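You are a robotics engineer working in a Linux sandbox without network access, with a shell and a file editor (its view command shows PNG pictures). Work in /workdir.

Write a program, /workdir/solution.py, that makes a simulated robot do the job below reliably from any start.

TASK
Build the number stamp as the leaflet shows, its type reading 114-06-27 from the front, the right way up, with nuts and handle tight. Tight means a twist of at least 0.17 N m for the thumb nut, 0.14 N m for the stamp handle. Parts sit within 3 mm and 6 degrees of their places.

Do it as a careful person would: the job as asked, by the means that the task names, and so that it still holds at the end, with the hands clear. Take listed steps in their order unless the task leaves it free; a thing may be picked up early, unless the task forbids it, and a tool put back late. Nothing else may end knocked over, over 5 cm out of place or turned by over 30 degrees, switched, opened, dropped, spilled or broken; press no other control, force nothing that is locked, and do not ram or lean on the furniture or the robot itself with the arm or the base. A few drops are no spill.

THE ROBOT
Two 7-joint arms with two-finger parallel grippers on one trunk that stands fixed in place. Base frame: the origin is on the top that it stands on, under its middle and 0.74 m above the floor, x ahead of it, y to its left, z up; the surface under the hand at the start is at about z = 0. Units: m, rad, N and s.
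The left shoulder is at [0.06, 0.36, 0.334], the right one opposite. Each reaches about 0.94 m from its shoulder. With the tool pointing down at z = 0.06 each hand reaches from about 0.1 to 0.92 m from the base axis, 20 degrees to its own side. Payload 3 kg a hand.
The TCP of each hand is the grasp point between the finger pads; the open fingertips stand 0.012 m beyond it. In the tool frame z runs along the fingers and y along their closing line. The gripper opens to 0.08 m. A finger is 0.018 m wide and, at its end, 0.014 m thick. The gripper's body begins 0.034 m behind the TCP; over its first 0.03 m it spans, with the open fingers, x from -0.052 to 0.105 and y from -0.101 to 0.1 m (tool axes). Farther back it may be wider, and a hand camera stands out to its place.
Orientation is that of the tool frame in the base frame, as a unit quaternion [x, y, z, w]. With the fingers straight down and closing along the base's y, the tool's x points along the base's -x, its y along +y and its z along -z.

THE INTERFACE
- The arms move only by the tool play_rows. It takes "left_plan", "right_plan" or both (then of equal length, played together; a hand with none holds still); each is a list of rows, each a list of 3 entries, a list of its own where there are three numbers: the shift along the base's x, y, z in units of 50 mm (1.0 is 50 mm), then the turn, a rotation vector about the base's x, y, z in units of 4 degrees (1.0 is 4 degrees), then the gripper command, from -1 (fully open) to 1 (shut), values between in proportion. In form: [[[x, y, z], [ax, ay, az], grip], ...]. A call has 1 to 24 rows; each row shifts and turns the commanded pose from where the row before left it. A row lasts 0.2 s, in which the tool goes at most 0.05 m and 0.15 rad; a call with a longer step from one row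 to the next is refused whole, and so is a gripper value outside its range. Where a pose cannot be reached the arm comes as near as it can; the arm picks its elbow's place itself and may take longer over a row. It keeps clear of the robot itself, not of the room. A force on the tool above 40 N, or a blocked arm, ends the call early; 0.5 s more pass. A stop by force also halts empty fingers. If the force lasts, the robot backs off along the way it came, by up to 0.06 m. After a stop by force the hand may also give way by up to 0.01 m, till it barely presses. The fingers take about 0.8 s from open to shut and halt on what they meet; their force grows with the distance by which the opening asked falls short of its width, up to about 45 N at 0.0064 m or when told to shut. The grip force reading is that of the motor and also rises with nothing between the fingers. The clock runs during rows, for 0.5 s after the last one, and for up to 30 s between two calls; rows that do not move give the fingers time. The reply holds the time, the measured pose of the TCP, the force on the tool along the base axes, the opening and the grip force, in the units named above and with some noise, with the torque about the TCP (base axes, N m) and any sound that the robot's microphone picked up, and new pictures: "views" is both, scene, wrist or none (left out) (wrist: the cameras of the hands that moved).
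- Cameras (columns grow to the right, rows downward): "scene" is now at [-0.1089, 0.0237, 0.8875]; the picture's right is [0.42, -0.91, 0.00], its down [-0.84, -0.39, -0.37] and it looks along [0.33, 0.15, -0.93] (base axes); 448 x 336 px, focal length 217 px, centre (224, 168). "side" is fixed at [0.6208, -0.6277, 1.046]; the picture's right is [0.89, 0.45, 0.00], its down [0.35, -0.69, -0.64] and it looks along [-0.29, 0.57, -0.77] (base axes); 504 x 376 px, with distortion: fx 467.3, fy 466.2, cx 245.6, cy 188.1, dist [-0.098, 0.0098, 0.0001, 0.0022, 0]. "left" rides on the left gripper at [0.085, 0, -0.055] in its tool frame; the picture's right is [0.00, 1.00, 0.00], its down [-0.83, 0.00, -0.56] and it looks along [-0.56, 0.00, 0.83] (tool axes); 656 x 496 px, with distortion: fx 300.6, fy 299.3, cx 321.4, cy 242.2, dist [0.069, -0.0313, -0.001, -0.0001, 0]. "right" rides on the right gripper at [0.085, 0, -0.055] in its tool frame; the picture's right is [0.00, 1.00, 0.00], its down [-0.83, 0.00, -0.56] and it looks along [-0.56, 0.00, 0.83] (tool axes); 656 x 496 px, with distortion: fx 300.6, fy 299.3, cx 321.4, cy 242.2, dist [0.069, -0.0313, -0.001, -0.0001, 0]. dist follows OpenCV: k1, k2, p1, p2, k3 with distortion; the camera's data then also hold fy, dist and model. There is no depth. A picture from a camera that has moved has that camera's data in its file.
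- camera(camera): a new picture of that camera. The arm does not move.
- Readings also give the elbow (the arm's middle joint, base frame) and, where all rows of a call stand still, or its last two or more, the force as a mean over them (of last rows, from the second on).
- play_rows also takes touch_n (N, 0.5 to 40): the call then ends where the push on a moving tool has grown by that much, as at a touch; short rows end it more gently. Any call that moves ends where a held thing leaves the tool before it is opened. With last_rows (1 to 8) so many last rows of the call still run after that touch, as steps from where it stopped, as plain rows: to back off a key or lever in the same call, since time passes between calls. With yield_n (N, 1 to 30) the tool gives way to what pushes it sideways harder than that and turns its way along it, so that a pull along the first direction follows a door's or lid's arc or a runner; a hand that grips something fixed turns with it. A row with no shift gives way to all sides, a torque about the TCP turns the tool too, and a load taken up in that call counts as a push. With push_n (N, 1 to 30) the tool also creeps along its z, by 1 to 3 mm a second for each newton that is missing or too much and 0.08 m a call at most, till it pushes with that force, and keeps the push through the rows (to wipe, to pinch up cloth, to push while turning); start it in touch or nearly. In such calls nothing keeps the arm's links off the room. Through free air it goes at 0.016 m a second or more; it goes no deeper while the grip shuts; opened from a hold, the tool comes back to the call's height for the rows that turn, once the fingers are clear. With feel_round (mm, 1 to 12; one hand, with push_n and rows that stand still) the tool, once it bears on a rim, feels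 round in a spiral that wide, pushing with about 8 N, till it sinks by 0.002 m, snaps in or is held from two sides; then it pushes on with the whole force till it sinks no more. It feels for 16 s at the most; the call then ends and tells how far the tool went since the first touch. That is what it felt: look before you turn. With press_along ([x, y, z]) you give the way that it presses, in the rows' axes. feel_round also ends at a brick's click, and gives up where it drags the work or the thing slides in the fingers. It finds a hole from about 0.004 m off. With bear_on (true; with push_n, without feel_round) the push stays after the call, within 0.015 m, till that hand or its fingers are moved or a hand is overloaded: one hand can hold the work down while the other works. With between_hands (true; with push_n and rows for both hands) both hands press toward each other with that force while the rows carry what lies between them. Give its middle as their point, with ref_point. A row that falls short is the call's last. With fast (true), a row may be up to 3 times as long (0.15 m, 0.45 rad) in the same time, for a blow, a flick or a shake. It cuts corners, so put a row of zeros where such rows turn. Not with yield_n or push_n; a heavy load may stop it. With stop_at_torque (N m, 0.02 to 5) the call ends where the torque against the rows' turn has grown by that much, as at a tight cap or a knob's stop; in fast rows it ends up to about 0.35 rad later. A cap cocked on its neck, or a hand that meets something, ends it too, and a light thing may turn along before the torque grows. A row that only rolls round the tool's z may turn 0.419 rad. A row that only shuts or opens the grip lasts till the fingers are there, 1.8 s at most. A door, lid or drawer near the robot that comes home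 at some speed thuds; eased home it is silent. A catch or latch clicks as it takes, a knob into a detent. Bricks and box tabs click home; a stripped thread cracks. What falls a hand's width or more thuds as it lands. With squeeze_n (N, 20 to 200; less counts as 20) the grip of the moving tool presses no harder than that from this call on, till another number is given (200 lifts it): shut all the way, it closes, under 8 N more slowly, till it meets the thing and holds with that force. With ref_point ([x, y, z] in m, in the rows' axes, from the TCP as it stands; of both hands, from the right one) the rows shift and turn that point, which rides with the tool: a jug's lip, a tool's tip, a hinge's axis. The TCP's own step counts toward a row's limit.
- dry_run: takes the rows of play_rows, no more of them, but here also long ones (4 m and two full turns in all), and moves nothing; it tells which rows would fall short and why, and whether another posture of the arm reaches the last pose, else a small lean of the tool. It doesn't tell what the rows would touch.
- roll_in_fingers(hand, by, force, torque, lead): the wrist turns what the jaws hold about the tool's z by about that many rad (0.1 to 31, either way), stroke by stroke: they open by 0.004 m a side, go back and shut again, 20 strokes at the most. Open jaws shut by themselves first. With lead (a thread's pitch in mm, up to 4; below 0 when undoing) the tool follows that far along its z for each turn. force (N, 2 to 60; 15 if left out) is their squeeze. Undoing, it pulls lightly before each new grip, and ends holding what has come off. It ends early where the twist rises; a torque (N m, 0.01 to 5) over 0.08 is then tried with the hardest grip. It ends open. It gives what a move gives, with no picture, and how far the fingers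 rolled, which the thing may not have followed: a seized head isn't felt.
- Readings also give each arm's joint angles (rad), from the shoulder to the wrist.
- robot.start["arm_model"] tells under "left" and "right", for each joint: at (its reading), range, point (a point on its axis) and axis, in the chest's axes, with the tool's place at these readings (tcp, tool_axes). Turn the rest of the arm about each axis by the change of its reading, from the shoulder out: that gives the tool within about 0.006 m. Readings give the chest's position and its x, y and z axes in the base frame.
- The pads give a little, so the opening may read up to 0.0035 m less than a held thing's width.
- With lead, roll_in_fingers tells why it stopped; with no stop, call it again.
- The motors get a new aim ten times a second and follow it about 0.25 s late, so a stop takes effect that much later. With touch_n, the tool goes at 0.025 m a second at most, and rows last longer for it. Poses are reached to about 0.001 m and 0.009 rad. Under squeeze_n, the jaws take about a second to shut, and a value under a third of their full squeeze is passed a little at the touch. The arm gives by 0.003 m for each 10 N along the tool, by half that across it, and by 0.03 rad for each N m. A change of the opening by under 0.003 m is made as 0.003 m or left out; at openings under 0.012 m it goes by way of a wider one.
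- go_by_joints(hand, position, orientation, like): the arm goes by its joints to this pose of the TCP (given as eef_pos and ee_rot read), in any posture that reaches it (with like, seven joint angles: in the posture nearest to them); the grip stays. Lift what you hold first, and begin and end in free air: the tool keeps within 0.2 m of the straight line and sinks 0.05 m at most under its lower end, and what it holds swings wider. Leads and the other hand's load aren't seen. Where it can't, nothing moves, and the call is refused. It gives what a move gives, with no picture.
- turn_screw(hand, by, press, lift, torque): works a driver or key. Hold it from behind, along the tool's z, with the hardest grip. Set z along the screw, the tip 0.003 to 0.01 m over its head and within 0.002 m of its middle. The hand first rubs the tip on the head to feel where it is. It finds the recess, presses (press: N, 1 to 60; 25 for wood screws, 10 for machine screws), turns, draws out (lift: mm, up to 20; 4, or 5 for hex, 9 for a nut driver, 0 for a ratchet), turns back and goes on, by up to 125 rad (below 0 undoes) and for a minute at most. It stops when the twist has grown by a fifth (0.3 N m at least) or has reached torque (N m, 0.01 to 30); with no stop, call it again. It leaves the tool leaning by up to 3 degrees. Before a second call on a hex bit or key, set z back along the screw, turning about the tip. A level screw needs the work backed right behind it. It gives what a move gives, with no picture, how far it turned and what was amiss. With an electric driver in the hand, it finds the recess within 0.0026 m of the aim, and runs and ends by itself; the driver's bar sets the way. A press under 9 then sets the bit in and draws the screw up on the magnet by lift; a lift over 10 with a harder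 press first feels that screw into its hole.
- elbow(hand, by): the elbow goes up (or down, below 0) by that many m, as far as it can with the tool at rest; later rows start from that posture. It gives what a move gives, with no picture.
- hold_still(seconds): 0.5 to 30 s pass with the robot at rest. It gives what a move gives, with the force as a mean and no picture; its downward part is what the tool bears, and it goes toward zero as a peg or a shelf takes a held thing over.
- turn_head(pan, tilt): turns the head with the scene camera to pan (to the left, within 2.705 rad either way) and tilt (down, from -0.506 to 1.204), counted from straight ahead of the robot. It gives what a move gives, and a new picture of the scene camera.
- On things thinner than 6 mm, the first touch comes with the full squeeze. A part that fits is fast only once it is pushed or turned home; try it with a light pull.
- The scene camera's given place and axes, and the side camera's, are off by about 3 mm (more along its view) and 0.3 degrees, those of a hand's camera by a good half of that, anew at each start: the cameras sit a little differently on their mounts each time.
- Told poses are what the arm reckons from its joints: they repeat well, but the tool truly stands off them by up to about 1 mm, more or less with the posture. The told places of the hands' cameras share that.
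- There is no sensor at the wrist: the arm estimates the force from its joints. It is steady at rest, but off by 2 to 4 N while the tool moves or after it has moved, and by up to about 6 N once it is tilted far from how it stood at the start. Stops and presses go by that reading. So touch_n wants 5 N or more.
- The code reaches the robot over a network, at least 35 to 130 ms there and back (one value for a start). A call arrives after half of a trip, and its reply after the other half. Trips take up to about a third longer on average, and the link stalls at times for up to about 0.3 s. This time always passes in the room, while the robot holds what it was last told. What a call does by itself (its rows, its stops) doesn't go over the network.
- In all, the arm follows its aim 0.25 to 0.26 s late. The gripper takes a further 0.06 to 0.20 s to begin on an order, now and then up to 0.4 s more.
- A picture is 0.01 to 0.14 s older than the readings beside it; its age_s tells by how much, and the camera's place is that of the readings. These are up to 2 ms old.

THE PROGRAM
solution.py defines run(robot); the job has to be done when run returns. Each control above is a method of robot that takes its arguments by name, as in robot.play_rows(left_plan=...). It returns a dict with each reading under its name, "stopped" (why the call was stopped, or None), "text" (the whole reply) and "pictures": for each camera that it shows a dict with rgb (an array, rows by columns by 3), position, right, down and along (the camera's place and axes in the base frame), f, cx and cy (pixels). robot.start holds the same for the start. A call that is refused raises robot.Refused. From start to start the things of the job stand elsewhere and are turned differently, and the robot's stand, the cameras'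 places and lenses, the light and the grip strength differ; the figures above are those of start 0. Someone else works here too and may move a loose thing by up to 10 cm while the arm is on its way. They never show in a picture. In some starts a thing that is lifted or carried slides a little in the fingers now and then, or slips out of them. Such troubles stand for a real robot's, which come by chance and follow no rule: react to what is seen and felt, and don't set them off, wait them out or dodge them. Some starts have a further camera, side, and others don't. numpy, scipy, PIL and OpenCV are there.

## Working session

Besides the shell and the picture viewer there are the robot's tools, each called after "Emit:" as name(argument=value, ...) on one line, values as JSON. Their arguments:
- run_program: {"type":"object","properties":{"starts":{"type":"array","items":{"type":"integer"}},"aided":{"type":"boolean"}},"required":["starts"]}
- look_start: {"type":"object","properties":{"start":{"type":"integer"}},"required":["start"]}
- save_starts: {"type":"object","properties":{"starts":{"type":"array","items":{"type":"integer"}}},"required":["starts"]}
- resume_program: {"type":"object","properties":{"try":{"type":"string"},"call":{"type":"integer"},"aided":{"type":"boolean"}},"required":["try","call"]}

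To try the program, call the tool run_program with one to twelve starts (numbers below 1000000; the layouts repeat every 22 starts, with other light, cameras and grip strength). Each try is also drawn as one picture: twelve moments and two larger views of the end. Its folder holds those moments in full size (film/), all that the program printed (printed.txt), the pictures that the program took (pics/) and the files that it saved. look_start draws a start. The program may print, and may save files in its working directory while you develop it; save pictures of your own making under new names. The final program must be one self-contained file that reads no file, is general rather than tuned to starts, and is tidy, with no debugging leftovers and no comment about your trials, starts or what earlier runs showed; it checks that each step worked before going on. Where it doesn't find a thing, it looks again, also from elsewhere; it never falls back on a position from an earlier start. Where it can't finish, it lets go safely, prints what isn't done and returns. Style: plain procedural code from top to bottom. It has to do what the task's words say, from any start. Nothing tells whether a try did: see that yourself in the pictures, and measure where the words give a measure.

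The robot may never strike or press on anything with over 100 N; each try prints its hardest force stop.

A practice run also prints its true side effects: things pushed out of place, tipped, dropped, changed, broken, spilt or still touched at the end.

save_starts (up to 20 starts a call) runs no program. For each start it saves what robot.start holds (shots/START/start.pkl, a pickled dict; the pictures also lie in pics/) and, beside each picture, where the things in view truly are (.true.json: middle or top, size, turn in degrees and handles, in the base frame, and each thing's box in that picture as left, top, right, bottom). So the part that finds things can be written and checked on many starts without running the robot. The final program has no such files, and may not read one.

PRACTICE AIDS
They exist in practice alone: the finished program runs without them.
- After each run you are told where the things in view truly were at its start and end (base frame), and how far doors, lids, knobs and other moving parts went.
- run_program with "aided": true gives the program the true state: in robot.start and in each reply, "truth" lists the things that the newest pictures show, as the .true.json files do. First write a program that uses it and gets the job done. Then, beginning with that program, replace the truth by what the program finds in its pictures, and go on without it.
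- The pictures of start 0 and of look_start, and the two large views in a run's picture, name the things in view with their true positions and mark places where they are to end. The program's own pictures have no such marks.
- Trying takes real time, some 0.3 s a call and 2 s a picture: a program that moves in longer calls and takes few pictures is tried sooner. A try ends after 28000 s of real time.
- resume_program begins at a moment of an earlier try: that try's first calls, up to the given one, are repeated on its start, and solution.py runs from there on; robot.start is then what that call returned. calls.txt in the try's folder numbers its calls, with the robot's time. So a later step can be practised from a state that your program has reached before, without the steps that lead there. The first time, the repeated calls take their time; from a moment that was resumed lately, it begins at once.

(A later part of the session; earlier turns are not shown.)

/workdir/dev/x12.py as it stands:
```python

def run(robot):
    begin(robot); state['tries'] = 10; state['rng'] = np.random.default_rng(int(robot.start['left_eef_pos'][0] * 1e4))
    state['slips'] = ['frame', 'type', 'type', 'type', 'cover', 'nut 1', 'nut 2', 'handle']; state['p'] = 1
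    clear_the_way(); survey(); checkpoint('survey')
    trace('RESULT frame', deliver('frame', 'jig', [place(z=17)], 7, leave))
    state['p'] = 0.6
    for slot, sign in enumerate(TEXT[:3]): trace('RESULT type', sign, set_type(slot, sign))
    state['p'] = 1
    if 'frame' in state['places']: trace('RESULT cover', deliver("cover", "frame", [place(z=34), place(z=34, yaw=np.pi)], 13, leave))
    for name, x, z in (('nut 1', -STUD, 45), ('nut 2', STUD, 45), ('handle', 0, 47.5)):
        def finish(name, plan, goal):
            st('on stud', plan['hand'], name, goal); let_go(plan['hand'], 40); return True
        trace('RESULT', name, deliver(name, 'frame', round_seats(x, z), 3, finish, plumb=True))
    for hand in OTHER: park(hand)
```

```bash
cd /workdir/dev; wc -l p*.py dbg.py x12.py; cat mk.sh; cat p1_base.py p2_motion.py
```

```text
  215 p1_base.py
  231 p2_motion.py
  156 p3_vision.py
  172 p4_parts.py
  168 p5_find.py
  160 p5b_hunt.py
  193 p6_plan.py
  149 p7_do.py
  263 p8_hand.py
  111 p9_job.py
   69 dbg.py
   15 x12.py
 1902 total
cd /workdir/dev; cat p1_base.py p2_motion.py p3_vision.py p4_parts.py p5_find.py p5b_hunt.py p6_plan.py p7_do.py p8_hand.py "$@" > ../solution.py; python chk.py
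"""Builds the number stamp: frame into the jig, nine type, cover, two thumb nuts, handle.

Lengths are in mm and angles in rad. A pose is a 4 x 4 matrix; a box is the matrix that maps the
cube from -1 to 1 onto it. A part's x runs along its length and its -y points to its front.
"""
import functools
import itertools

import cv2
import numpy as np
from numpy.linalg import inv, norm
from scipy.interpolate import CubicSpline
from scipy.sparse.csgraph import dijkstra
from scipy.spatial.transform import Rotation

state = {}


# ---------------------------------------------------------------- geometry

def spin(axis, angles):
    c, s = np.cos(angles), np.sin(angles)
    i, j = (axis + 1) % 3, (axis + 2) % 3
    M = np.zeros(np.shape(angles) + (4, 4)) + np.eye(4)
    M[..., i, i] = M[..., j, j] = c
    M[..., j, i], M[..., i, j] = s, -s
    return M


def place(x=0.0, y=0.0, z=0.0, yaw=0.0):
    T = spin(2, yaw)
    T[:3, 3] = x, y, z
    return T


def nudge(step):
    """The pose made of a shift and a rotation vector, or such poses for many steps."""
    T = spin(2, 0 * step[..., 0])
    T[..., :3, 3] = step[..., :3]
    T[..., :3, :3] = Rotation.from_rotvec(step[..., 3:].reshape(-1, 3)).as_matrix().reshape(T[..., :3, :3].shape)
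    return T


def difference(start, goal):
    """The shift and the rotation vector, in base axes, that lead from one pose to another."""
    turn = Rotation.from_matrix(goal[:3, :3] @ start[:3, :3].T).as_rotvec()
    return goal[:3, 3] - start[:3, 3], turn


def carry(T, points):
    return np.asarray(points, float) @ T[:3, :3].T + T[:3, 3]


def yaw_of(T):
    return np.arctan2(T[1, 0], T[0, 0])


def lean_of(T):
    return np.arccos(np.clip(T[2, 2], -1, 1))


def raised(T, height):
    return place(z=height) @ T


def boxes(*spans):
    """Boxes from spans given as x0, x1, y0, y1, z0, z1."""
    ends = np.array(spans, float).reshape(-1, 3, 2)
    M = np.zeros((len(ends), 4, 4)) + np.eye(4)
    M[:, :3, 3] = ends.mean(2)
    M[:, [0, 1, 2], [0, 1, 2]] = np.abs(np.diff(ends)[..., 0]) / 2
    return M


def corners(solids):
    cube = np.array(list(itertools.product((-1, 1), (-1, 1), (-1, 1), (1,))), float)
    return (cube @ np.swapaxes(solids, -1, -2))[..., :3]


def lowest(solids):
    return (solids[..., 2, 3] - np.abs(solids[..., 2, :3]).sum(-1)).min(-1)


def point_gap(points, solids):
    """Each point's distance from the nearest box."""
    gap = np.full(points.shape[:-1], np.inf)
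    for solid in solids:
        half = norm(solid[:3, :3], axis=0)
        outside = np.maximum(np.abs((points - solid[:3, 3]) @ (solid[:3, :3] / half)) - half, 0)
        gap = np.minimum(gap, norm(outside, axis=-1))
    return gap


def box_gap(moving, solids, enough=30.0):
    """For each set of moving boxes, its least separation from the fixed boxes, up to enough."""
    flat = moving.reshape(-1, 4, 4)
    gap = np.full(len(flat), enough)
    reach = norm(flat[:, :3, :3], axis=(1, 2))
    for solid in solids:
        near = point_gap(flat[:, :3, 3], [solid]) < reach + enough
        A = np.swapaxes(flat[near, :3, :3], 1, 2)
        B = np.broadcast_to(solid[:3, :3].T, A.shape)
        axes = np.concatenate([A, B, np.cross(A[:, :, None], B[:, None] + 1e-6).reshape(-1, 9, 3)], 1)
        axes = axes / (norm(axes, axis=2, keepdims=True) + 1e-12)
        apart = np.abs(axes @ (flat[near, :3, 3] - solid[:3, 3])[..., None])[..., 0]
        apart -= np.abs(axes @ np.swapaxes(np.concatenate([A, B], 1), 1, 2)).sum(2)
        gap[near] = np.minimum(gap[near], apart.max(1))
    return gap.reshape(moving.shape[:-2]).min(-1)


# ---------------------------------------------------------------- the arms

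OTHER = {"left": "right", "right": "left"}
MIRROR = {"left": -1.0, "right": 1.0}
JOINT_MIN = np.array([-2.862, -1.728, -2.862, 0.105, -2.862, -0.576, -3.648])
JOINT_MAX = np.array([2.862, 1.728, 2.862, 3.037, 2.862, 3.124, 2.077])
PARKED = np.array([0.0, -0.9, 0.0, 1.9, 0.0, 1.7, -0.3])
UPPER_ARM, ELBOW, FOREARM, WRIST, TOOL = 316.0, 82.5, 384.0, 88.0, 207.0
FINGERTIP = 12.0
DOWN = spin(1, np.pi)
BALLS = np.array([  # link, x, y, z, radius
    (0, 0, -75, 0, 56), (0, 0, -25, -40, 60), (0, 0, 0, -110, 60), (0, 0, 0, -170, 60),
    (1, 0, 30, 0, 56), (1, 0, 80, 0, 56), (1, 0, 20, 60, 60), (1, 0, 0, 120, 60), (1, 0, 0, 170, 60),
    (2, 0, 0, -80, 60), (2, 80, 45, 0, 62), (3, 0, -45, 0, 62), (3, -80, 0, 80, 60),
    (4, 0, 0, -220, 60), (4, 0, 50, -180, 45), (4, 0, 80, -130, 35), (4, 0, 90, -80, 35),
    (4, 0, 30, 0, 55), (4, 0, 82, 0, 50), (5, 0, -9, 0, 50), (5, -85, 0, -35, 47), (5, -85, 0, 5, 47),
    (6, 0, 0, -137, 47), (6, 0, 0, -75, 45), (6, 0, 65, -105, 36), (6, 0, -65, -105, 36),
    (6, 0, 75, -60, 30), (6, 0, -75, -60, 30), (6, 82, 0, -60, 30), (6, 0, 38, -10, 22), (6, 0, -38, -10, 22)])
LINK, RADIUS = BALLS[:, 0], BALLS[:, 4]
MAST = np.array([(0, 0, 35, 55), (0, 0, 95, 45), (-60, 0, 110, 35), (25, 0, 110, 32)]
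                + [(20 - 0.21 * z, 0, z, 24) for z in range(150, 900, 40)])


def shoulder(hand):
    return np.array([60.0, -360.0 * MIRROR[hand], 334.0])


def link_poses(hand, Q):
    """The poses of the seven links for each row of joint angles; the last one is the tool's."""
    Q = np.atleast_2d(Q)
    steps = [shoulder(hand), (0, 0, 0), (0, 0, UPPER_ARM), (ELBOW, 0, 0), (-ELBOW, 0, FOREARM), (0, 0, 0),
             (-WRIST, 0, TOOL)]
    T, chain = np.eye(4), []
    for k, step in enumerate(steps):
        T = T @ place(*step) @ (spin(1, Q[:, k]) if k % 2 else spin(2, MIRROR[hand] * Q[:, k]))
        chain.append(T)
    return np.stack(chain, 1)


def postures(hand, T):
    """All joint angles that put the tool at a pose, sampled over the last joint's range."""
    s = MIRROR[hand]
    q7 = np.linspace(JOINT_MIN[6], JOINT_MAX[6], 160)
    wrist = T @ spin(2, -s * q7) @ place(WRIST, 0, -TOOL)
    reach = np.einsum("nji,nj->ni", wrist[:, :3, :3], wrist[:, :3, 3] - shoulder(hand))
    upper, fore = np.hypot(UPPER_ARM, ELBOW), np.hypot(FOREARM, ELBOW)
    with np.errstate(invalid="ignore"):
        q4 = np.arccos(((reach ** 2).sum(1) - upper ** 2 - fore ** 2) / (2 * upper * fore))
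        q4 += np.arctan2(ELBOW, UPPER_ARM) + np.arctan2(ELBOW, FOREARM)
        seen = spin(1, -q4)[:, :3, :3] @ [ELBOW, 0, UPPER_ARM] + [-ELBOW, 0, FOREARM]
        spread = np.arccos(seen[:, 2] / np.hypot(reach[:, 0], reach[:, 2]))
    found = []
    for bend, flip in itertools.product((1, -1), (1, -1)):
        q6 = (bend * spread - np.arctan2(reach[:, 0], reach[:, 2]) + 1.5) % (2 * np.pi) - 1.5
        w = np.einsum("nij,nj->ni", spin(1, q6)[:, :3, :3], reach) * np.sign(seen[:, :1])
        q5 = np.arctan2(-w[:, 1], w[:, 0])
        R = wrist @ spin(1, -q6) @ spin(2, -q5) @ spin(1, -q4)
        q1 = np.arctan2(flip * R[:, 1, 2], flip * R[:, 0, 2])
        q2 = flip * np.arccos(np.clip(R[:, 2, 2], -1, 1))
        q3 = np.arctan2(flip * R[:, 2, 1], -flip * R[:, 2, 0])
        found.append(np.stack([s * q1, q2, s * q3, q4, s * q5, q6, q7], 1))
    Q = np.concatenate(found)
    return Q[np.all((Q > JOINT_MIN + 0.02) & (Q < JOINT_MAX - 0.02), axis=1)]


def ball_centres(links):
    own = links[:, LINK]
    return np.einsum("nkij,kj->nki", own[..., :3, :3], BALLS[:, 1:4]) + own[..., :3, 3]


def foot_balls(hand):
    x, y, _ = shoulder(hand)
    return np.array([(x, y, 50, 80), (x - 90, y, 50, 75)])


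def arm_balls(hand, q):
    return np.vstack([np.c_[ball_centres(link_poses(hand, q))[0], RADIUS], foot_balls(hand)])


def ball_gap(centres, radii, others):
    gaps = norm(centres[:, :, None] - others[..., None, :, :3], axis=3) - radii[:, None] - others[..., None, :, 3]
    return gaps.min((1, 2))


def arm_room(hand, Q, solids, other_q=PARKED):
    """By how much each posture exceeds the distances to keep from the robot, the bench and the boxes."""
    centres = ball_centres(link_poses(hand, Q))
    outer, inner, arm = LINK >= 4, LINK <= 1, (LINK >= 2) & (BALLS[:, 3] < -100) | (LINK >= 2) & (LINK <= 5)
    own = np.concatenate([centres[:, inner], np.broadcast_to(RADIUS[inner, None], (len(centres), inner.sum(), 1))], 2)
    return np.min([
        ball_gap(centres[:, ~inner], RADIUS[~inner], arm_balls(OTHER[hand], other_q)) - 42,
        ball_gap(centres[:, ~inner], RADIUS[~inner], MAST) - 20,
        ball_gap(centres[:, outer], RADIUS[outer], own) - 28,
        ball_gap(centres[:, outer], RADIUS[outer], foot_balls(hand)) - 15,
        (np.minimum(point_gap(centres[:, arm], solids), centres[:, arm, 2]) - RADIUS[arm]).min(1) - 15], axis=0)


def finger_boxes(opening, stroke=0.0, margin=0.0):
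    """The room that the fingers take from an opening on to one that is wider by the stroke."""
    return boxes(*[(-width - margin, width + margin, s * opening / 2, s * ((opening + stroke) / 2 + thickness + margin), z0, z1)
                   for s in (1, -1)
                   for width, thickness, z0, z1 in ((9, 15, -7, FINGERTIP), (10.5, 22, -17, -7), (12, 28, -34, -17))])


BODY = boxes((-26, 26, -102, 102, -130, -34), (-53, 45, -45, 45, -130, -43), (45, 107, -22, 22, -95, -46))


# ---------------------------------------------------------------- moving

LOOSE_TOP = 50.0  # whatever lies on the bench is lower than this
ROOM = boxes((670, 900, -1200, 1200, -100, 1200), (-300, 900, 800, 1200, 0, 290), (-300, 900, -1200, -800, 0, 290))
UNSEEN_LEAFLET = boxes((360, 720, -700, 700, 0, 272))


def call(name, **arguments):
    """Calls the robot and keeps its reply. A part that has left the fingers is noted as missing there."""
    reading = state["reading"] = getattr(state["robot"], name)(**arguments)
    for hand, (part, in_hand) in list(state["held"].items()):
        if opening(hand) < 2 or "held thing" in (reading["stopped"] or ""):
            trace("LOST", part, opening(hand), tool_pose(hand)[:3, 3])
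            state["missing"][part] = tool_pose(hand) @ in_hand
            del state["held"][hand]
    return reading


def tool_pose(hand):
    T = place(*1000 * np.array(state["reading"][hand + "_eef_pos"]))
    T[:3, :3] = Rotation.from_quat(state["reading"][hand + "_ee_rot"]).as_matrix()
    return T


def joints(hand):
    return np.array(state["reading"][hand + "_joint angles"], float)


def opening(hand):
    return 1000 * state["reading"][hand + "_opening"]


def rows_to(hand, goal, pace):
    shift, turn = difference(tool_pose(hand), goal)
    count = int(max(1, np.ceil(norm(shift) / pace), np.ceil(norm(turn) / 0.12)))
    return [[list(shift / count / 50), list(np.degrees(turn) / count / 4), state["grip"][hand]]] * count


def glide(hand, goal, pace=20.0, **options):
    """Moves the tool straight to a pose, by pace mm a row. Tells whether nothing stopped it."""
    rows = rows_to(hand, goal, pace)
    for first in range(0, len(rows), 24):
        if call("play_rows", **{hand + "_plan": rows[first:first + 24]}, **options)["stopped"]:
            return False
    return True


def in_reach(hand, rows):
    return "fall short" not in state["robot"].dry_run(**{hand + "_plan": rows[:24]})["text"]


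def stand(hand, count, **options):
    return call("play_rows", **{hand + "_plan": [[[0, 0, 0], [0, 0, 0], state["grip"][hand]]] * count}, **options)


def set_jaws(hand, width, **options):
    state["grip"][hand] = float(np.clip(1 - width / 40, -1, 1))
    stand(hand, 2, **options)


def obstacles(*left_out):
    solids = [ROOM] if "leaflet" in state["places"] else [ROOM, UNSEEN_LEAFLET]
    solids += [T @ shape(name)["solids"] for name, T in state["places"].items() if name not in left_out]
    return np.concatenate(solids)


def tool_solids(hand):
    solids = [BODY, finger_boxes(opening(hand))]
    if hand in state["held"]:
        name, in_hand = state["held"][hand]
        solids.append(in_hand @ shape(name)["solids"])
    return np.concatenate(solids)


def roomy_postures(hand, T, solids):
    """The postures at a pose that keep their distances, and what each costs."""
    Q = postures(hand, T)
    elbow = link_poses(hand, Q)[:, 3]
    cramped = np.maximum(0.45 - np.minimum(Q - JOINT_MIN, JOINT_MAX - Q), 0)
    cost = (np.abs(elbow[:, 2, 1]) + 5 * (cramped ** 2).sum(1) + 0.1 * np.abs(Q[:, 2])
            + 0.5 * np.maximum(np.abs(Q[:, 4]) - 1.6, 0) + (650 - elbow[:, 2, 3]) / 400)
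    order = np.argsort(cost)[:90:2]
    Q, cost = Q[order], cost[order]
    room = arm_room(hand, Q, solids) if len(Q) else cost
    return Q[room > -8], (cost + 0.03 * np.maximum(25 - room, 0) + 0.15 * np.maximum(6 - room, 0))[room > -8]


def postures_along(hand, poses, solids):
    """The roomy postures at the first pose from which the arm can go on through the others, with their costs."""
    Q, cost = roomy_postures(hand, poses[0], solids)
    if len(Q) and len(poses) > 1:
        onward, onward_cost = postures_along(hand, poses[1:], solids)
        apart = np.abs(Q[:, None] - onward).max(2)
        cost = (cost + np.where(apart < 0.7, onward_cost + apart, np.inf).min(1, initial=np.inf)) / 2
    return Q[cost < np.inf], cost[cost < np.inf]


def detour(Q, q):
    """What it costs to go from one posture to another."""
    return ((Q - q) ** 2) @ [0.06, 0.06, 0.06, 0.06, 0.1, 0.1, 0.01]


def clearances(hand, Q, solids):
    """For each posture, what is spare over the bench, beside the boxes, from the robot, for the arm and in a long part's tilt."""
    tools, carried = link_poses(hand, Q)[:, 6], tool_solids(hand)
    moving = tools[:, None] @ carried
    robot = np.vstack([MAST, arm_balls(OTHER[hand], joints(OTHER[hand])), arm_balls(hand, PARKED)[[2, 3, -2, -1]]])
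    robot_seen = np.einsum("nij,kj->nki", inv(tools)[:, :3], np.c_[robot[:, :3], np.ones(len(robot))])
    name, in_hand = state["held"].get(hand, (None, np.eye(4)))
    return np.array([lowest(moving) - LOOSE_TOP - 8, box_gap(moving, solids) - 15,
                     (point_gap(robot_seen, carried) - robot[:, 3]).min(1) - 15,
                     arm_room(hand, Q, solids, joints(OTHER[hand])),
                     ((tools @ in_hand)[:, 2, 2] - 0.93) * 200 * (name in ("frame", "cover"))])


def leg_is_free(hand, q0, q1, solids):
    """Whether the straight way through joint space keeps as clear of everything as its ends do."""
    Q = np.linspace(q0, q1, 4 + int(np.abs(q1 - q0).max() / 0.04))
    points = link_poses(hand, Q)[:, 6, :3, 3]
    if norm(points - np.linspace(points[0], points[-1], len(Q)), axis=1).max() > 170:
        return False
    if points[:, 2].min() < min(points[0, 2], points[-1, 2]) - 35:
        return False
    return all(room.min() >= min(0, room[0] - 3, room[-1] - 3) for room in clearances(hand, Q, solids))


def waypoints(hand, start, goal, solids):
    """Postures through which a route might lead: above its ends, in the open and scattered between."""
    found = [[swing, -0.3, 0, 2.25, 0, 1.19, start[6] + share * (goal[6] - start[6])]
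             for swing, share in itertools.product((-0.5, 0.2, 0.8), (0, 0.5, 1))]
    for q in (start, goal):
        T = link_poses(hand, q)[0, 6]
        for shift in ((0, 0, 40), (0, 0, 100), (0, 0, 180), (60, 0, 60), (80, 0, 150), (-60, 0, 150)):
            Q = postures(hand, place(*shift) @ T)
            found += list(Q[np.argsort(norm(Q - q, axis=1))[:1]])
    T = link_poses(hand, start)[0, 6]
    shift, turn = difference(T, link_poses(hand, goal)[0, 6])
    for share, way_round in itertools.product((0.25, 0.5, 0.75), (turn, turn - 2 * np.pi * turn / (norm(turn) + 1e-9))):
        Q = postures(hand, place(*T[:3, 3] + share * shift) @ nudge(np.r_[0, 0, 20, share * way_round]) @ place(*-T[:3, 3]) @ T)
        found += list(Q[np.argsort(norm(Q - start - share * (goal - start), axis=1))[:1]])
    chance = np.random.default_rng(0)
    scattered = start + chance.uniform(0, 1, (400, 1)) * (goal - start) + chance.normal(0, 0.3, (400, 7))
    scattered = np.clip(scattered, JOINT_MIN + 0.1, JOINT_MAX - 0.1)
    Q = np.vstack([found, scattered[link_poses(hand, scattered)[:, 6, 2, 3] > 130]])
    return Q[clearances(hand, Q, solids).min(0) > -4][:70]


def free_route(hand, goal, barred):
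    """The shortest chain of free legs to a posture, leaving out the legs that are barred, or None."""
    start, solids = joints(hand), obstacles()
    if not barred and leg_is_free(hand, start, goal, solids):
        return [goal]
    nodes = np.vstack([start, goal, waypoints(hand, start, goal, solids)])
    heights = link_poses(hand, nodes)[:, 6, 2, 3] / 1000
    lengths = np.abs(nodes[:, None] - nodes).max(2) + 0.5 + heights + heights[:, None]
    for a, b in barred:
        lengths[np.ix_(norm(nodes - a, axis=1) < 0.15, norm(nodes - b, axis=1) < 0.15)] = np.inf
    free = set()
    for _ in range(400):
        before, route = dijkstra(lengths, indices=0, return_predecessors=True)[1], [1]
        if before[1] < 0:
            break
        while route[0]:
            route.insert(0, before[route[0]])
        for leg in zip(route, route[1:]):
            if leg not in free and not leg_is_free(hand, *nodes[list(leg)], solids):
                lengths[leg] = np.inf
                break
            free.add(leg)
        else:
            return nodes[route[1:]]
    return None


def swing(hand, q):
    """Goes one leg by the joints. What the robot refuses is gone in halves, and a short rest by rows."""
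    T = link_poses(hand, q)[0, 6]
    try:
        return not call("go_by_joints", hand=hand, position=list(T[:3, 3] / 1000), like=list(q),
                        orientation=list(Rotation.from_matrix(T[:3, :3]).as_quat()))["stopped"]
    except state["robot"].Refused as why:
        trace("refused", hand, joints(hand).round(2), q.round(2), tool_pose(hand)[:3, 3].round(), T[:3, 3].round(), str(why)[-40:])
    if np.abs(q - joints(hand)).max() > 0.5:
        return swing(hand, (joints(hand) + q) / 2) and swing(hand, q)
    return in_reach(hand, rows_to(hand, T, 20)) and glide(hand, T) and np.abs(q - joints(hand)).max() < 0.5


def travel(hand, goal):
    """Takes the arm to these joint angles round all that is known. Tells whether it got there."""
    if goal is not PARKED and state["parked"][OTHER[hand]] is False:
        park(OTHER[hand])
    state["parked"][hand] = False
    barred = []
    for _ in range(3):
        route = free_route(hand, goal, barred)
        if route is None:
            trace("no route", hand, joints(hand).round(2), goal.round(2))
            return False
        for q in route:
            if not swing(hand, q):
                barred.append((joints(hand), q))
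                break
        else:
            return True
        if state["reading"]["stopped"]:
            break
    return False


def go_to(hand, T):
    Q, cost = roomy_postures(hand, T, obstacles())
    if not len(Q) or box_gap(T @ tool_solids(hand), obstacles()) < 15:
        return False
    return travel(hand, Q[np.argmin(cost + detour(Q, joints(hand)) / 2)])


def rise(hand, height=LOOSE_TOP + 14):
    """Lifts the tool straight up till it and what it holds are above this height and clear of all else."""
    T = tool_pose(hand)
    lifts = np.arange(0.0, 130, 5)
    moving = np.array([raised(T, lift) for lift in lifts])[:, None] @ tool_solids(hand)
    clear = (lowest(moving) >= height) & (box_gap(moving, obstacles()) >= 12)
    if not clear[0]:
        glide(hand, raised(T, lifts[clear.argmax()] if clear.any() else 80), 15.0)


def park(hand):
    rise(hand)
    state["parked"][hand] = travel(hand, PARKED)
```

```bash
cd /workdir/dev; cat p3_vision.py p4_parts.py
```

```text
# ---------------------------------------------------------------- pictures

CAMERA = np.array([[0, -0.8264, -0.5631, 85], [1, 0, 0, 0], [0, -0.5631, 0.8264, -55], [0, 0, 0, 1]])


def make_view(hand, picture, tool, gap, arms):
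    """A picture with its camera's pose and a mask of the pixels that the robot itself leaves free."""
    axes = np.array([picture["right"], picture["down"], picture["along"]]).T
    tool = tool.copy()
    tool[:3, :3] = Rotation.from_matrix(axes @ CAMERA[:3, :3].T).as_matrix()
    view = {"hand": hand, "tool": tool, "gap": gap, "eye": tool @ state["mount"][hand] @ CAMERA,
            "image": cv2.GaussianBlur(np.asarray(picture["rgb"], np.float32), (0, 0), 0.6),
            "focal": np.array([picture["f"], picture.get("fy", picture["f"])]),
            "centre": np.array([picture["cx"], picture["cy"]]), "dist": picture.get("dist", np.zeros(5)),
            "held": {name: tool @ in_hand for name, in_hand in filter(None, [state["held"].get(hand)])}}
    free = np.zeros(view["image"].shape[:2], np.uint8)
    free[4:-4, 4:-4] = 1
    outlines = []
    for s in (1, -1):
        pad = corners(boxes((-8, 9, s * (gap / 2 + 0.3), s * (gap / 2 + 14.5), -7, 9)))[0]
        neck = corners(boxes((-10, 10, s * (gap / 2 + 8), s * (gap / 2 + 16), -6.5, -5)))[0]
        root = corners(boxes((-13, 13, s * (gap / 2 + 8), s * (gap / 2 + 28), -45, -25)))[0]
        outlines += [carry(tool, pad), carry(tool, np.vstack([neck, root]))]
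    round_about = np.array([d for d in itertools.product((-1, 0, 1), repeat=3) if any(d)], float)
    round_about /= norm(round_about, axis=1, keepdims=True)
    own = arm_balls(hand, arms[hand])[np.r_[LINK <= 3, True, True]]
    for *centre, radius in np.vstack([MAST, own, arm_balls(OTHER[hand], arms[OTHER[hand]])]):
        if carry(inv(view["eye"]), centre)[2] > radius + 20:
            outlines.append(centre + radius * round_about)
    for outline in outlines:
        cv2.fillConvexPoly(free, cv2.convexHull(np.round(project(view, outline)).astype(np.int32)), 0)
    view["free"] = cv2.erode(free, np.ones((3, 3), np.uint8))
    return view


def look(hand):
    picture = state["robot"].camera(camera=hand)["pictures"][hand]
    return make_view(hand, picture, tool_pose(hand), opening(hand), {h: joints(h) for h in OTHER})


def project(view, points):
    seen = carry(inv(view["eye"]), points)
    x, y = np.moveaxis(seen[..., :2] / np.maximum(seen[..., 2:], 1), -1, 0)
    k1, k2, p1, p2 = view["dist"][:4]
    r = np.minimum(x * x + y * y, 2.4)
    bend = 1 + k1 * r + k2 * r * r
    u, v = x * bend + p2 * (r + 2 * x * x) + 2 * p1 * x * y, y * bend + p1 * (r + 2 * y * y) + 2 * p2 * x * y
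    pixels = np.stack([u, v], -1) * view["focal"] + view["centre"]
    return np.where(seen[..., 2:] > 15, np.clip(pixels, -9000, 9000), -9000)


def sample(image, pixels, way=cv2.INTER_LINEAR):
    grid = pixels.reshape(len(pixels), -1, 2).astype(np.float32)
    return cv2.remap(image, grid[..., 0], grid[..., 1], way).reshape(pixels.shape[:-1] + image.shape[2:])


def is_free(view, pixels):
    return sample(view["free"], pixels, cv2.INTER_NEAREST) > 0


def entries(starts, ends, solids, inset=0.0):
    """For each box, the share of the way from each start to its end at which the box is met; above 1 where it isn't."""
    half = norm(solids[:, :3, :3], axis=1)[:, None]
    axes = solids[:, :3, :3] / half
    start, way = (starts - solids[:, None, :3, 3]) @ axes, (ends - starts) @ axes + 1e-9
    near, far = (inset - half - start) / way, (half - inset - start) / way
    enter = np.maximum(np.minimum(near, far).max(2), 0)
    return np.where(enter < np.maximum(near, far).min(2), enter, np.inf)


def covered(points, eye, solids):
    """Whether a box stands between each point and the eye."""
    return (entries(points, eye, solids, 0.2) < 1).any(0)


def line(start, end, spacing=3.0):
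    """Points along an edge, each with the edge's direction."""
    start, way = np.array(start, float), np.subtract(end, start)
    count = max(2, int(norm(way) / spacing))
    return np.c_[start + np.outer((np.arange(count) + 1) / (count + 1), way), np.tile(way / norm(way), (count, 1))]


def rectangle(x0, x1, y0, y1, z, spacing=3.0):
    ends = [(x0, y0, z), (x1, y0, z), (x1, y1, z), (x0, y1, z)]
    return np.vstack([line(ends[k - 1], ends[k], spacing) for k in range(4)])


def ring(x, z, radius, count):
    a = np.arange(count) * 2 * np.pi / count
    return np.c_[x + radius * np.cos(a), radius * np.sin(a), z + 0 * a, -np.sin(a), np.cos(a), 0 * a]


def edge_profiles(view, T, edges, reach):
    """For each edge point: its pixel, its normal, the colour steps across it and how it moves with the pose."""
    def pixels_at(pose, shift=0.0):
        return project(view, carry(pose, edges[:, :3] + shift * edges[:, 3:]))
    pixels = pixels_at(T)
    along = pixels_at(T, 0.1) - pixels
    along /= norm(along, axis=1, keepdims=True) + 1e-9
    normal = along[:, ::-1] * [-1, 1]
    across = np.arange(-reach - 1, reach + 1.01, 0.5)
    grid = (pixels[:, None, None] + across[:, None, None] * normal[:, None, None]
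            + np.array([-1.5, 0, 1.5])[:, None] * along[:, None, None])
    colours = 16 * np.sqrt(np.maximum(sample(view["image"], grid, cv2.INTER_CUBIC).mean(2), 0) + 10)
    steps = norm(colours[:, 2:] - colours[:, :-2], axis=2)
    steps *= is_free(view, grid[:, 1:-1, 1])
    motion = np.stack([((pixels_at(T @ nudge(1e-3 * unit)) - pixels) * normal).sum(1) * 1e3 for unit in np.eye(6)], 1)
    return steps, motion


def gather(views, T, edges_of, reach):
    found = [edge_profiles(view, T, edges, reach) for view in views for edges in [edges_of(view, T)] if len(edges)]
    return [np.concatenate(part) for part in zip(*found)] if found else (np.zeros((0, int(4 * reach) + 3)), np.zeros((0, 6)))


def search(views, T, edges_of, play):
    """The pose within the play (rows of steps in the part's axes) whose edges meet most colour steps."""
    _, motion = gather(views, T, edges_of, 1)
    if len(motion) < 8:
        return T
    widths = np.percentile(np.abs(motion @ play.T), 90, axis=0)
    reach = int(min(widths.sum() + 3, 70))
    steps, motion = gather(views, T, edges_of, reach)
    steps = steps / (steps + 6)
    steps = cv2.GaussianBlur(steps, (0, 1), 1.2) - cv2.GaussianBlur(steps, (0, 1), 6)
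    pick = np.linspace(0, len(steps) - 1, min(len(steps), 500)).astype(int)
    grain = max(1.5, (np.prod(2 * widths + 1) / 12000) ** (1 / len(play)))
    shares = np.array(list(itertools.product(*[np.linspace(-1, 1, 2 * int(np.ceil(w / grain)) + 1) for w in widths])))
    index = np.clip(np.rint(2 * (shares @ play @ motion[pick].T + reach) + 1), 0, steps.shape[1] - 1).astype(int)
    score = steps[pick, index].sum(1) * (1 - 0.08 * (shares ** 2).mean(1))
    return T @ nudge(shares[score.argmax()] @ play)


def refine(views, T, edges_of, play):
    """Draws the edges onto the nearest colour steps. Gives the pose and the share of edge points that found one."""
    moved, met = np.zeros(len(play)), 0.0
    for reach in (4, 3, 2, 2):
        steps, motion = gather(views, T, edges_of, reach)
        if len(steps) < 8:
            return T, 0.0
        across = np.arange(-reach, reach + 0.01, 0.5)
        peaks = np.where((steps[:, 1:-1] >= steps[:, :-2]) & (steps[:, 1:-1] > steps[:, 2:]), steps[:, 1:-1], 0)
        best = (peaks * np.exp(-(across / reach) ** 2)).argmax(1)
        before, top, after = (steps[np.arange(len(steps)), best + k] for k in range(3))
        offset = across[best] + 0.25 * (before - after) / np.minimum(before - 2 * top + after, -1e-6)
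        strength = np.where(peaks.max(1) > 2.5, np.minimum(top / 10, 1), 0)
        offset = np.clip(offset, -reach, reach)
        J, step = motion @ play.T, np.zeros(len(play))
        for _ in range(8):
            weight = strength / (1 + ((offset - J @ step) / (0.3 * reach)) ** 2)
            step = np.linalg.solve(J.T @ (weight[:, None] * J) + 2 * np.eye(len(play)), J.T @ (weight * offset) - 2 * moved)
        T, moved = T @ nudge(step @ play), moved + step
        met = np.mean(np.minimum(2 * strength, 1) * (np.abs(offset - J @ step) < 0.9))
    return T, met


# ---------------------------------------------------------------- the parts

STUD, PITCH = 100.0, 18.0
LONG, SCREWED = ("frame", "cover"), ("nut", "handle")
FINGER_EDGES = [((9.1, 1.5, 8.75), (9.3, 8.0, 8.7)), ((8.66, 9.35, 7.0), (8.72, 9.33, -7.5)),
                ((-7.45, 1.5, -6.45), (-7.68, 7.0, -6.48)), ((7.86, 7.94, -6.22), (-6.14, 7.92, -6.23)),
                ((8.61, 14.38, 6.5), (8.68, 14.42, -5.5)), ((-9.4, 9.87, -9.6), (-10.11, 15.45, -19.28)),
                ((8.98, 17.26, -8.75), (9.73, 21.93, -16.93))]
BULB = [(8.6, 16), (11.9, 20), (14.3, 24.5), (14.75, 29), (14.4, 33), (12.5, 35.5), (10.6, 36)]


def turned(x, profile, count):
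    """Rings (x, radius, z, normal) of the round surface that a smooth profile of (radius, z) sweeps."""
    curve = CubicSpline(np.arange(len(profile)), profile)
    along = np.linspace(0, len(profile) - 1, count)
    return np.c_[np.full(count, x), curve(along), curve(along, 1)[:, ::-1] * [1, -1]]


def silhouette(rings, eye):
    """The points, with directions, where the sight from an eye grazes a round surface."""
    x, radius, z, outward, upward = rings.T
    bearing, far = np.arctan2(eye[1], eye[0] - x), np.hypot(eye[1], eye[0] - x)
    cosine = (radius - upward * (eye[2] - z) / np.maximum(outward, 1e-6)) / np.maximum(far, 1e-6)
    found = []
    for s in (1, -1):
        a = bearing + s * np.arccos(np.clip(cosine, -1, 1))
        points = np.c_[x + radius * np.cos(a), radius * np.sin(a), z]
        ways = np.cross(eye - points, np.c_[outward * np.cos(a), outward * np.sin(a), upward])
        found.append(np.c_[points, ways / norm(ways, axis=1, keepdims=True)][np.abs(cosine) < 1])
    return np.vstack(found)


def drums(*steps):
    """Boxes that together fill round bodies, each given as x, radius, z0, z1."""
    return np.concatenate([place(x) @ spin(2, np.arange(6) * np.pi / 6) @ boxes((-0.966 * r, 0.966 * r, -0.26 * r, 0.26 * r, z0, z1))
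                           for x, r, z0, z1 in steps])


def outline(spans, edges, skin=(), **paint):
    """A part's boxes, its sharp edges, its round surfaces, and the boxes that show, by colour and all together."""
    paint = {colour: boxes(*spans) if solids is None else solids for colour, solids in paint.items()}
    return {"solids": boxes(*spans), "edges": np.vstack(edges), "skin": np.vstack([np.zeros((0, 5)), *skin]), "paint": paint,
            "screens": np.concatenate(list(paint.values()))}


def jig_shape():
    spans = [(-129.5, 129.5, -34, 34, 0, 13.8), (-118.5, 118.5, 16.9, 20.2, 0, 23.7), (-152, 152, -11.5, 11.5, 0, 4)]
    edges = [rectangle(-129.3, 129.3, -33.9, 33.9, 13.8, 4), rectangle(-129.5, 129.5, -34, 34, 0, 6)]
    for s in (1, -1):
        spans += [(s * 10.6, s * 118.5, -20.2, -16.9, 0, 23.7), (s * 115, s * 118.5, -20.2, 20.2, 0, 23.7),
                  (s * 88, s * 115, -16.9, 16.9, 0, 16.8), (s * 137, s * 147, -5, 5, 0, 7)]
        edges += [line((s * 88.1, -16.9, 16.8), (s * 88.1, 16.9, 16.8)), line((s * 152, -11.5, 3), (s * 152, 11.5, 3))]
        edges += [line((s * 130, y, 3), (s * 152, y, 3)) for y in (-11.5, 11.5)]
        for x, y in ((118.5, 20.2), (115, 16.9)):
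            edges += [line((0, y, 23.6), (s * x, y, 23.6), 4), line((s * 10.6, -y, 23.6), (s * x, -y, 23.6), 4),
                      line((s * x, -y, 23.6), (s * x, y, 23.6), 2)]
    return outline(spans, edges, slate=None)


def frame_shape():
    spans = [(-114, 114, -16, 16, 0, 14.8), (-9, 9, -30, -16, 0, 6)]
    edges = [rectangle(-114, 114, -16, 16, 14.7), rectangle(-114, 114, -16, 16, 0, 5), rectangle(-9, 9, -30, -15, 5.8, 2)]
    edges += [rectangle(k * PITCH - 7.5, k * PITCH + 7.5, -10.5, 10.5, 14.7) for k in range(-4, 5)]
    skin, yellow, grey = [], spans[:1], []
    for x in (-STUD, STUD):
        spans += [(x - 7.3, x + 7.3, -7.3, 7.3, 0, 33.2), (x - 3, x + 3, -3, 3, 0, 46)]
        yellow.append((x - 5.3, x + 5.3, -5.3, 5.3, 1, 33.2))
        grey.append((x - 2.2, x + 2.2, -2.2, 2.2, 1, 45))
        edges += [ring(x, 33.2, 7.2, 16), ring(x, 46, 2.1, 8)]
        skin += [turned(x, [(7.3, 17), (7.3, 32)], 7), turned(x, [(3, 35), (3, 44)], 6)]
    return outline(spans, edges, skin, yellow=boxes(*yellow), red=boxes(spans[1]), grey=boxes(*grey))


def type_shape():
    edges = [rectangle(-6.1, 6.1, -8.75, 8.75, 36, 1.2), rectangle(-7, 7, -10, 10, 4.9, 1.5), rectangle(-5, 5, -6, 6, 0, 2)]
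    edges += [line((x, y, 5), (x, y, 35), 2.5) for x in (-6.9, 6.9) for y in (-9.9, 9.9)]
    return outline([(-7, 7, -10, 10, 0, 36)], edges, beech=boxes((-7, 7, -10, 10, 4.9, 36)), red=boxes((-5, 5, -6, 6, 0, 5)),
                   grey=boxes((-6, 6, -8.7, 8.7, 35, 36.1), (-6, 6, -10.1, -9, 19, 35)))


def cover_shape():
    edges = [rectangle(-114, 114, -15, 15, 5.5), rectangle(-114, 114, -15, 15, 0.5, 6), ring(0, 8.4, 6.4, 32),
             ring(-STUD, 5.5, 3.5, 16), ring(STUD, 5.5, 3.5, 16)]
    return outline([(-114, 114, -15, 15, 0, 5.5), (-6.5, 6.5, -6.5, 6.5, 0, 8.4), (-3, 3, -3, 3, 0, 15)], edges,
                   clear=boxes((-114, 114, -15, 15, 0.5, 5.5)))


def nut_shape():
    edges = [ring(0, 15, 10.6, 48), ring(0, 15, 3, 24), ring(0, 4.3, 11, 32), ring(0, 0, 8, 32), ring(0, 0, 3, 24)]
    return outline([(-11.5, 11.5, -11.5, 11.5, 4, 15), (-8, 8, -8, 8, 0, 4)], edges,
                   [turned(0, [(11.4, 5), (11.4, 14)], 6), turned(0, [(8, 1), (8, 3)], 2)], grey=drums((0, 10.8, 4.3, 15), (0, 8, 0, 4.3)))


def handle_shape():
    return outline([(-9, 9, -9, 9, 0, 18), (-15, 15, -15, 15, 18, 36)], [ring(0, 0, 9, 32)],
                   [turned(0, BULB, 60), turned(0, [(9, 1), (9, 9)], 6)],
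                   red=drums((0, 8.5, 0, 20), (0, 11.5, 20, 35), (0, 14, 24.5, 33)))


def leaflet_shape():
    board = place(y=-96.5) @ spin(0, -0.47) @ boxes((-210, 210, 0, 5, 0, 297))
    part = outline([(-210, 210, -96, 97, 0, 3), (-210, 210, -20, 97, 0, 150)], [line((-210, -96.5, 2), (210, -96.5, 2), 6)]
                   + [line((x, -96.5, 2), (x, 38, 265), 6) for x in (-210, 210)], grey=board)
    return {**part, "solids": np.concatenate([part["solids"], board])}


SHAPES = {
    "jig": jig_shape(), "frame": frame_shape(), "type": type_shape(), "cover": cover_shape(), "nut": nut_shape(),
    "handle": handle_shape(), "leaflet": leaflet_shape(),
    "rack": outline([(-90, 90, -80, 80, 0, 16)], [rectangle(-90, 90, -80, 80, 16, 5), rectangle(-90, 90, -80, 80, 0, 8)], oak=None),
    "rest": outline([(-66, -54, -23, 23, 0, 12), (54, 66, -23, 23, 0, 12), (-54, 54, -5, 5, 0, 4)],
                    [rectangle(-66, -54, -23, 23, 12), rectangle(54, 66, -23, 23, 12), rectangle(-54, 54, -5, 5, 4)], oak=None),
}


def kind(name):
    return name.split()[0]


def shape(name):
    return SHAPES[kind(name)]


def edges_facing(name, eye):
    """The edges that a part shows to an eye, which is given in the part's axes."""
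    edges = np.vstack([shape(name)["edges"], silhouette(shape(name)["skin"], eye)])
    return edges[~covered(edges[:, :3], eye, shape(name)["screens"])]


def edges_in_sight(name):
    """Gives the function that lists which of a part's edges a view shows when the part has a pose."""
    def edges_of(view, T):
        edges = edges_facing(name, carry(inv(T), view["eye"][:3, 3]))
        edges = edges[is_free(view, project(view, carry(T, edges[:, :3])))]
        others = [P @ shape(other)["screens"] for other, P in {**state["places"], **view["held"]}.items()
                  if other != name and other != "cover" and norm(P[:3, 3] - T[:3, 3]) < 330]
        return edges[~covered(carry(T, edges[:, :3]), view["eye"][:3, 3], np.concatenate([boxes()] + others))]
    return edges_of


def play_about(T, pivot, sizes):
    """Steps of these sizes along and about a pivot pose's axes, written in the axes of the part at T."""
    local = inv(T) @ pivot
    shifts = np.c_[local[:3, :3].T, np.zeros((3, 3))]
    turns = np.c_[np.cross(local[:3, 3], local[:3, :3].T), local[:3, :3].T]
    return (np.vstack([shifts, turns]) * np.array(sizes)[:, None])[np.nonzero(sizes)]


def fit(name, views, T, wide, fine, pivot=None):
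    """Fits a part to views: a search over the wide play, then a refinement within the fine one."""
    edges_of = edges_in_sight(name)
    if pivot is None:
        pivot = place(*T[:3, 3], yaw_of(T))
    if any(wide):
        T = search(views, T, edges_of, play_about(T, pivot, wide))
    return refine(views, T, edges_of, play_about(T, pivot, fine))


def finger_edges(view, _):
    half = [0, view["gap"] / 2, 0]
    return np.vstack([line(np.add(a, half) * [1, s, 1], np.add(b, half) * [1, s, 1], 1.2)
                      for s in (1, -1) for a, b in FINGER_EDGES])


def camera_mount(views):
    """How the camera sits on its mount, found from where its own fingers show, and how well they fit."""
    bare = [{**view, "eye": CAMERA, "free": np.ones_like(view["free"])} for view in views]
    T = search(bare, np.eye(4), finger_edges, np.diag([4.5, 4.5, 5.5, 0, 0, 0])[:3])
    T, met = refine(bare, T, finger_edges, np.diag([2, 2, 2, 0.003, 0.003, 0.003]))
    return inv(T), met
```

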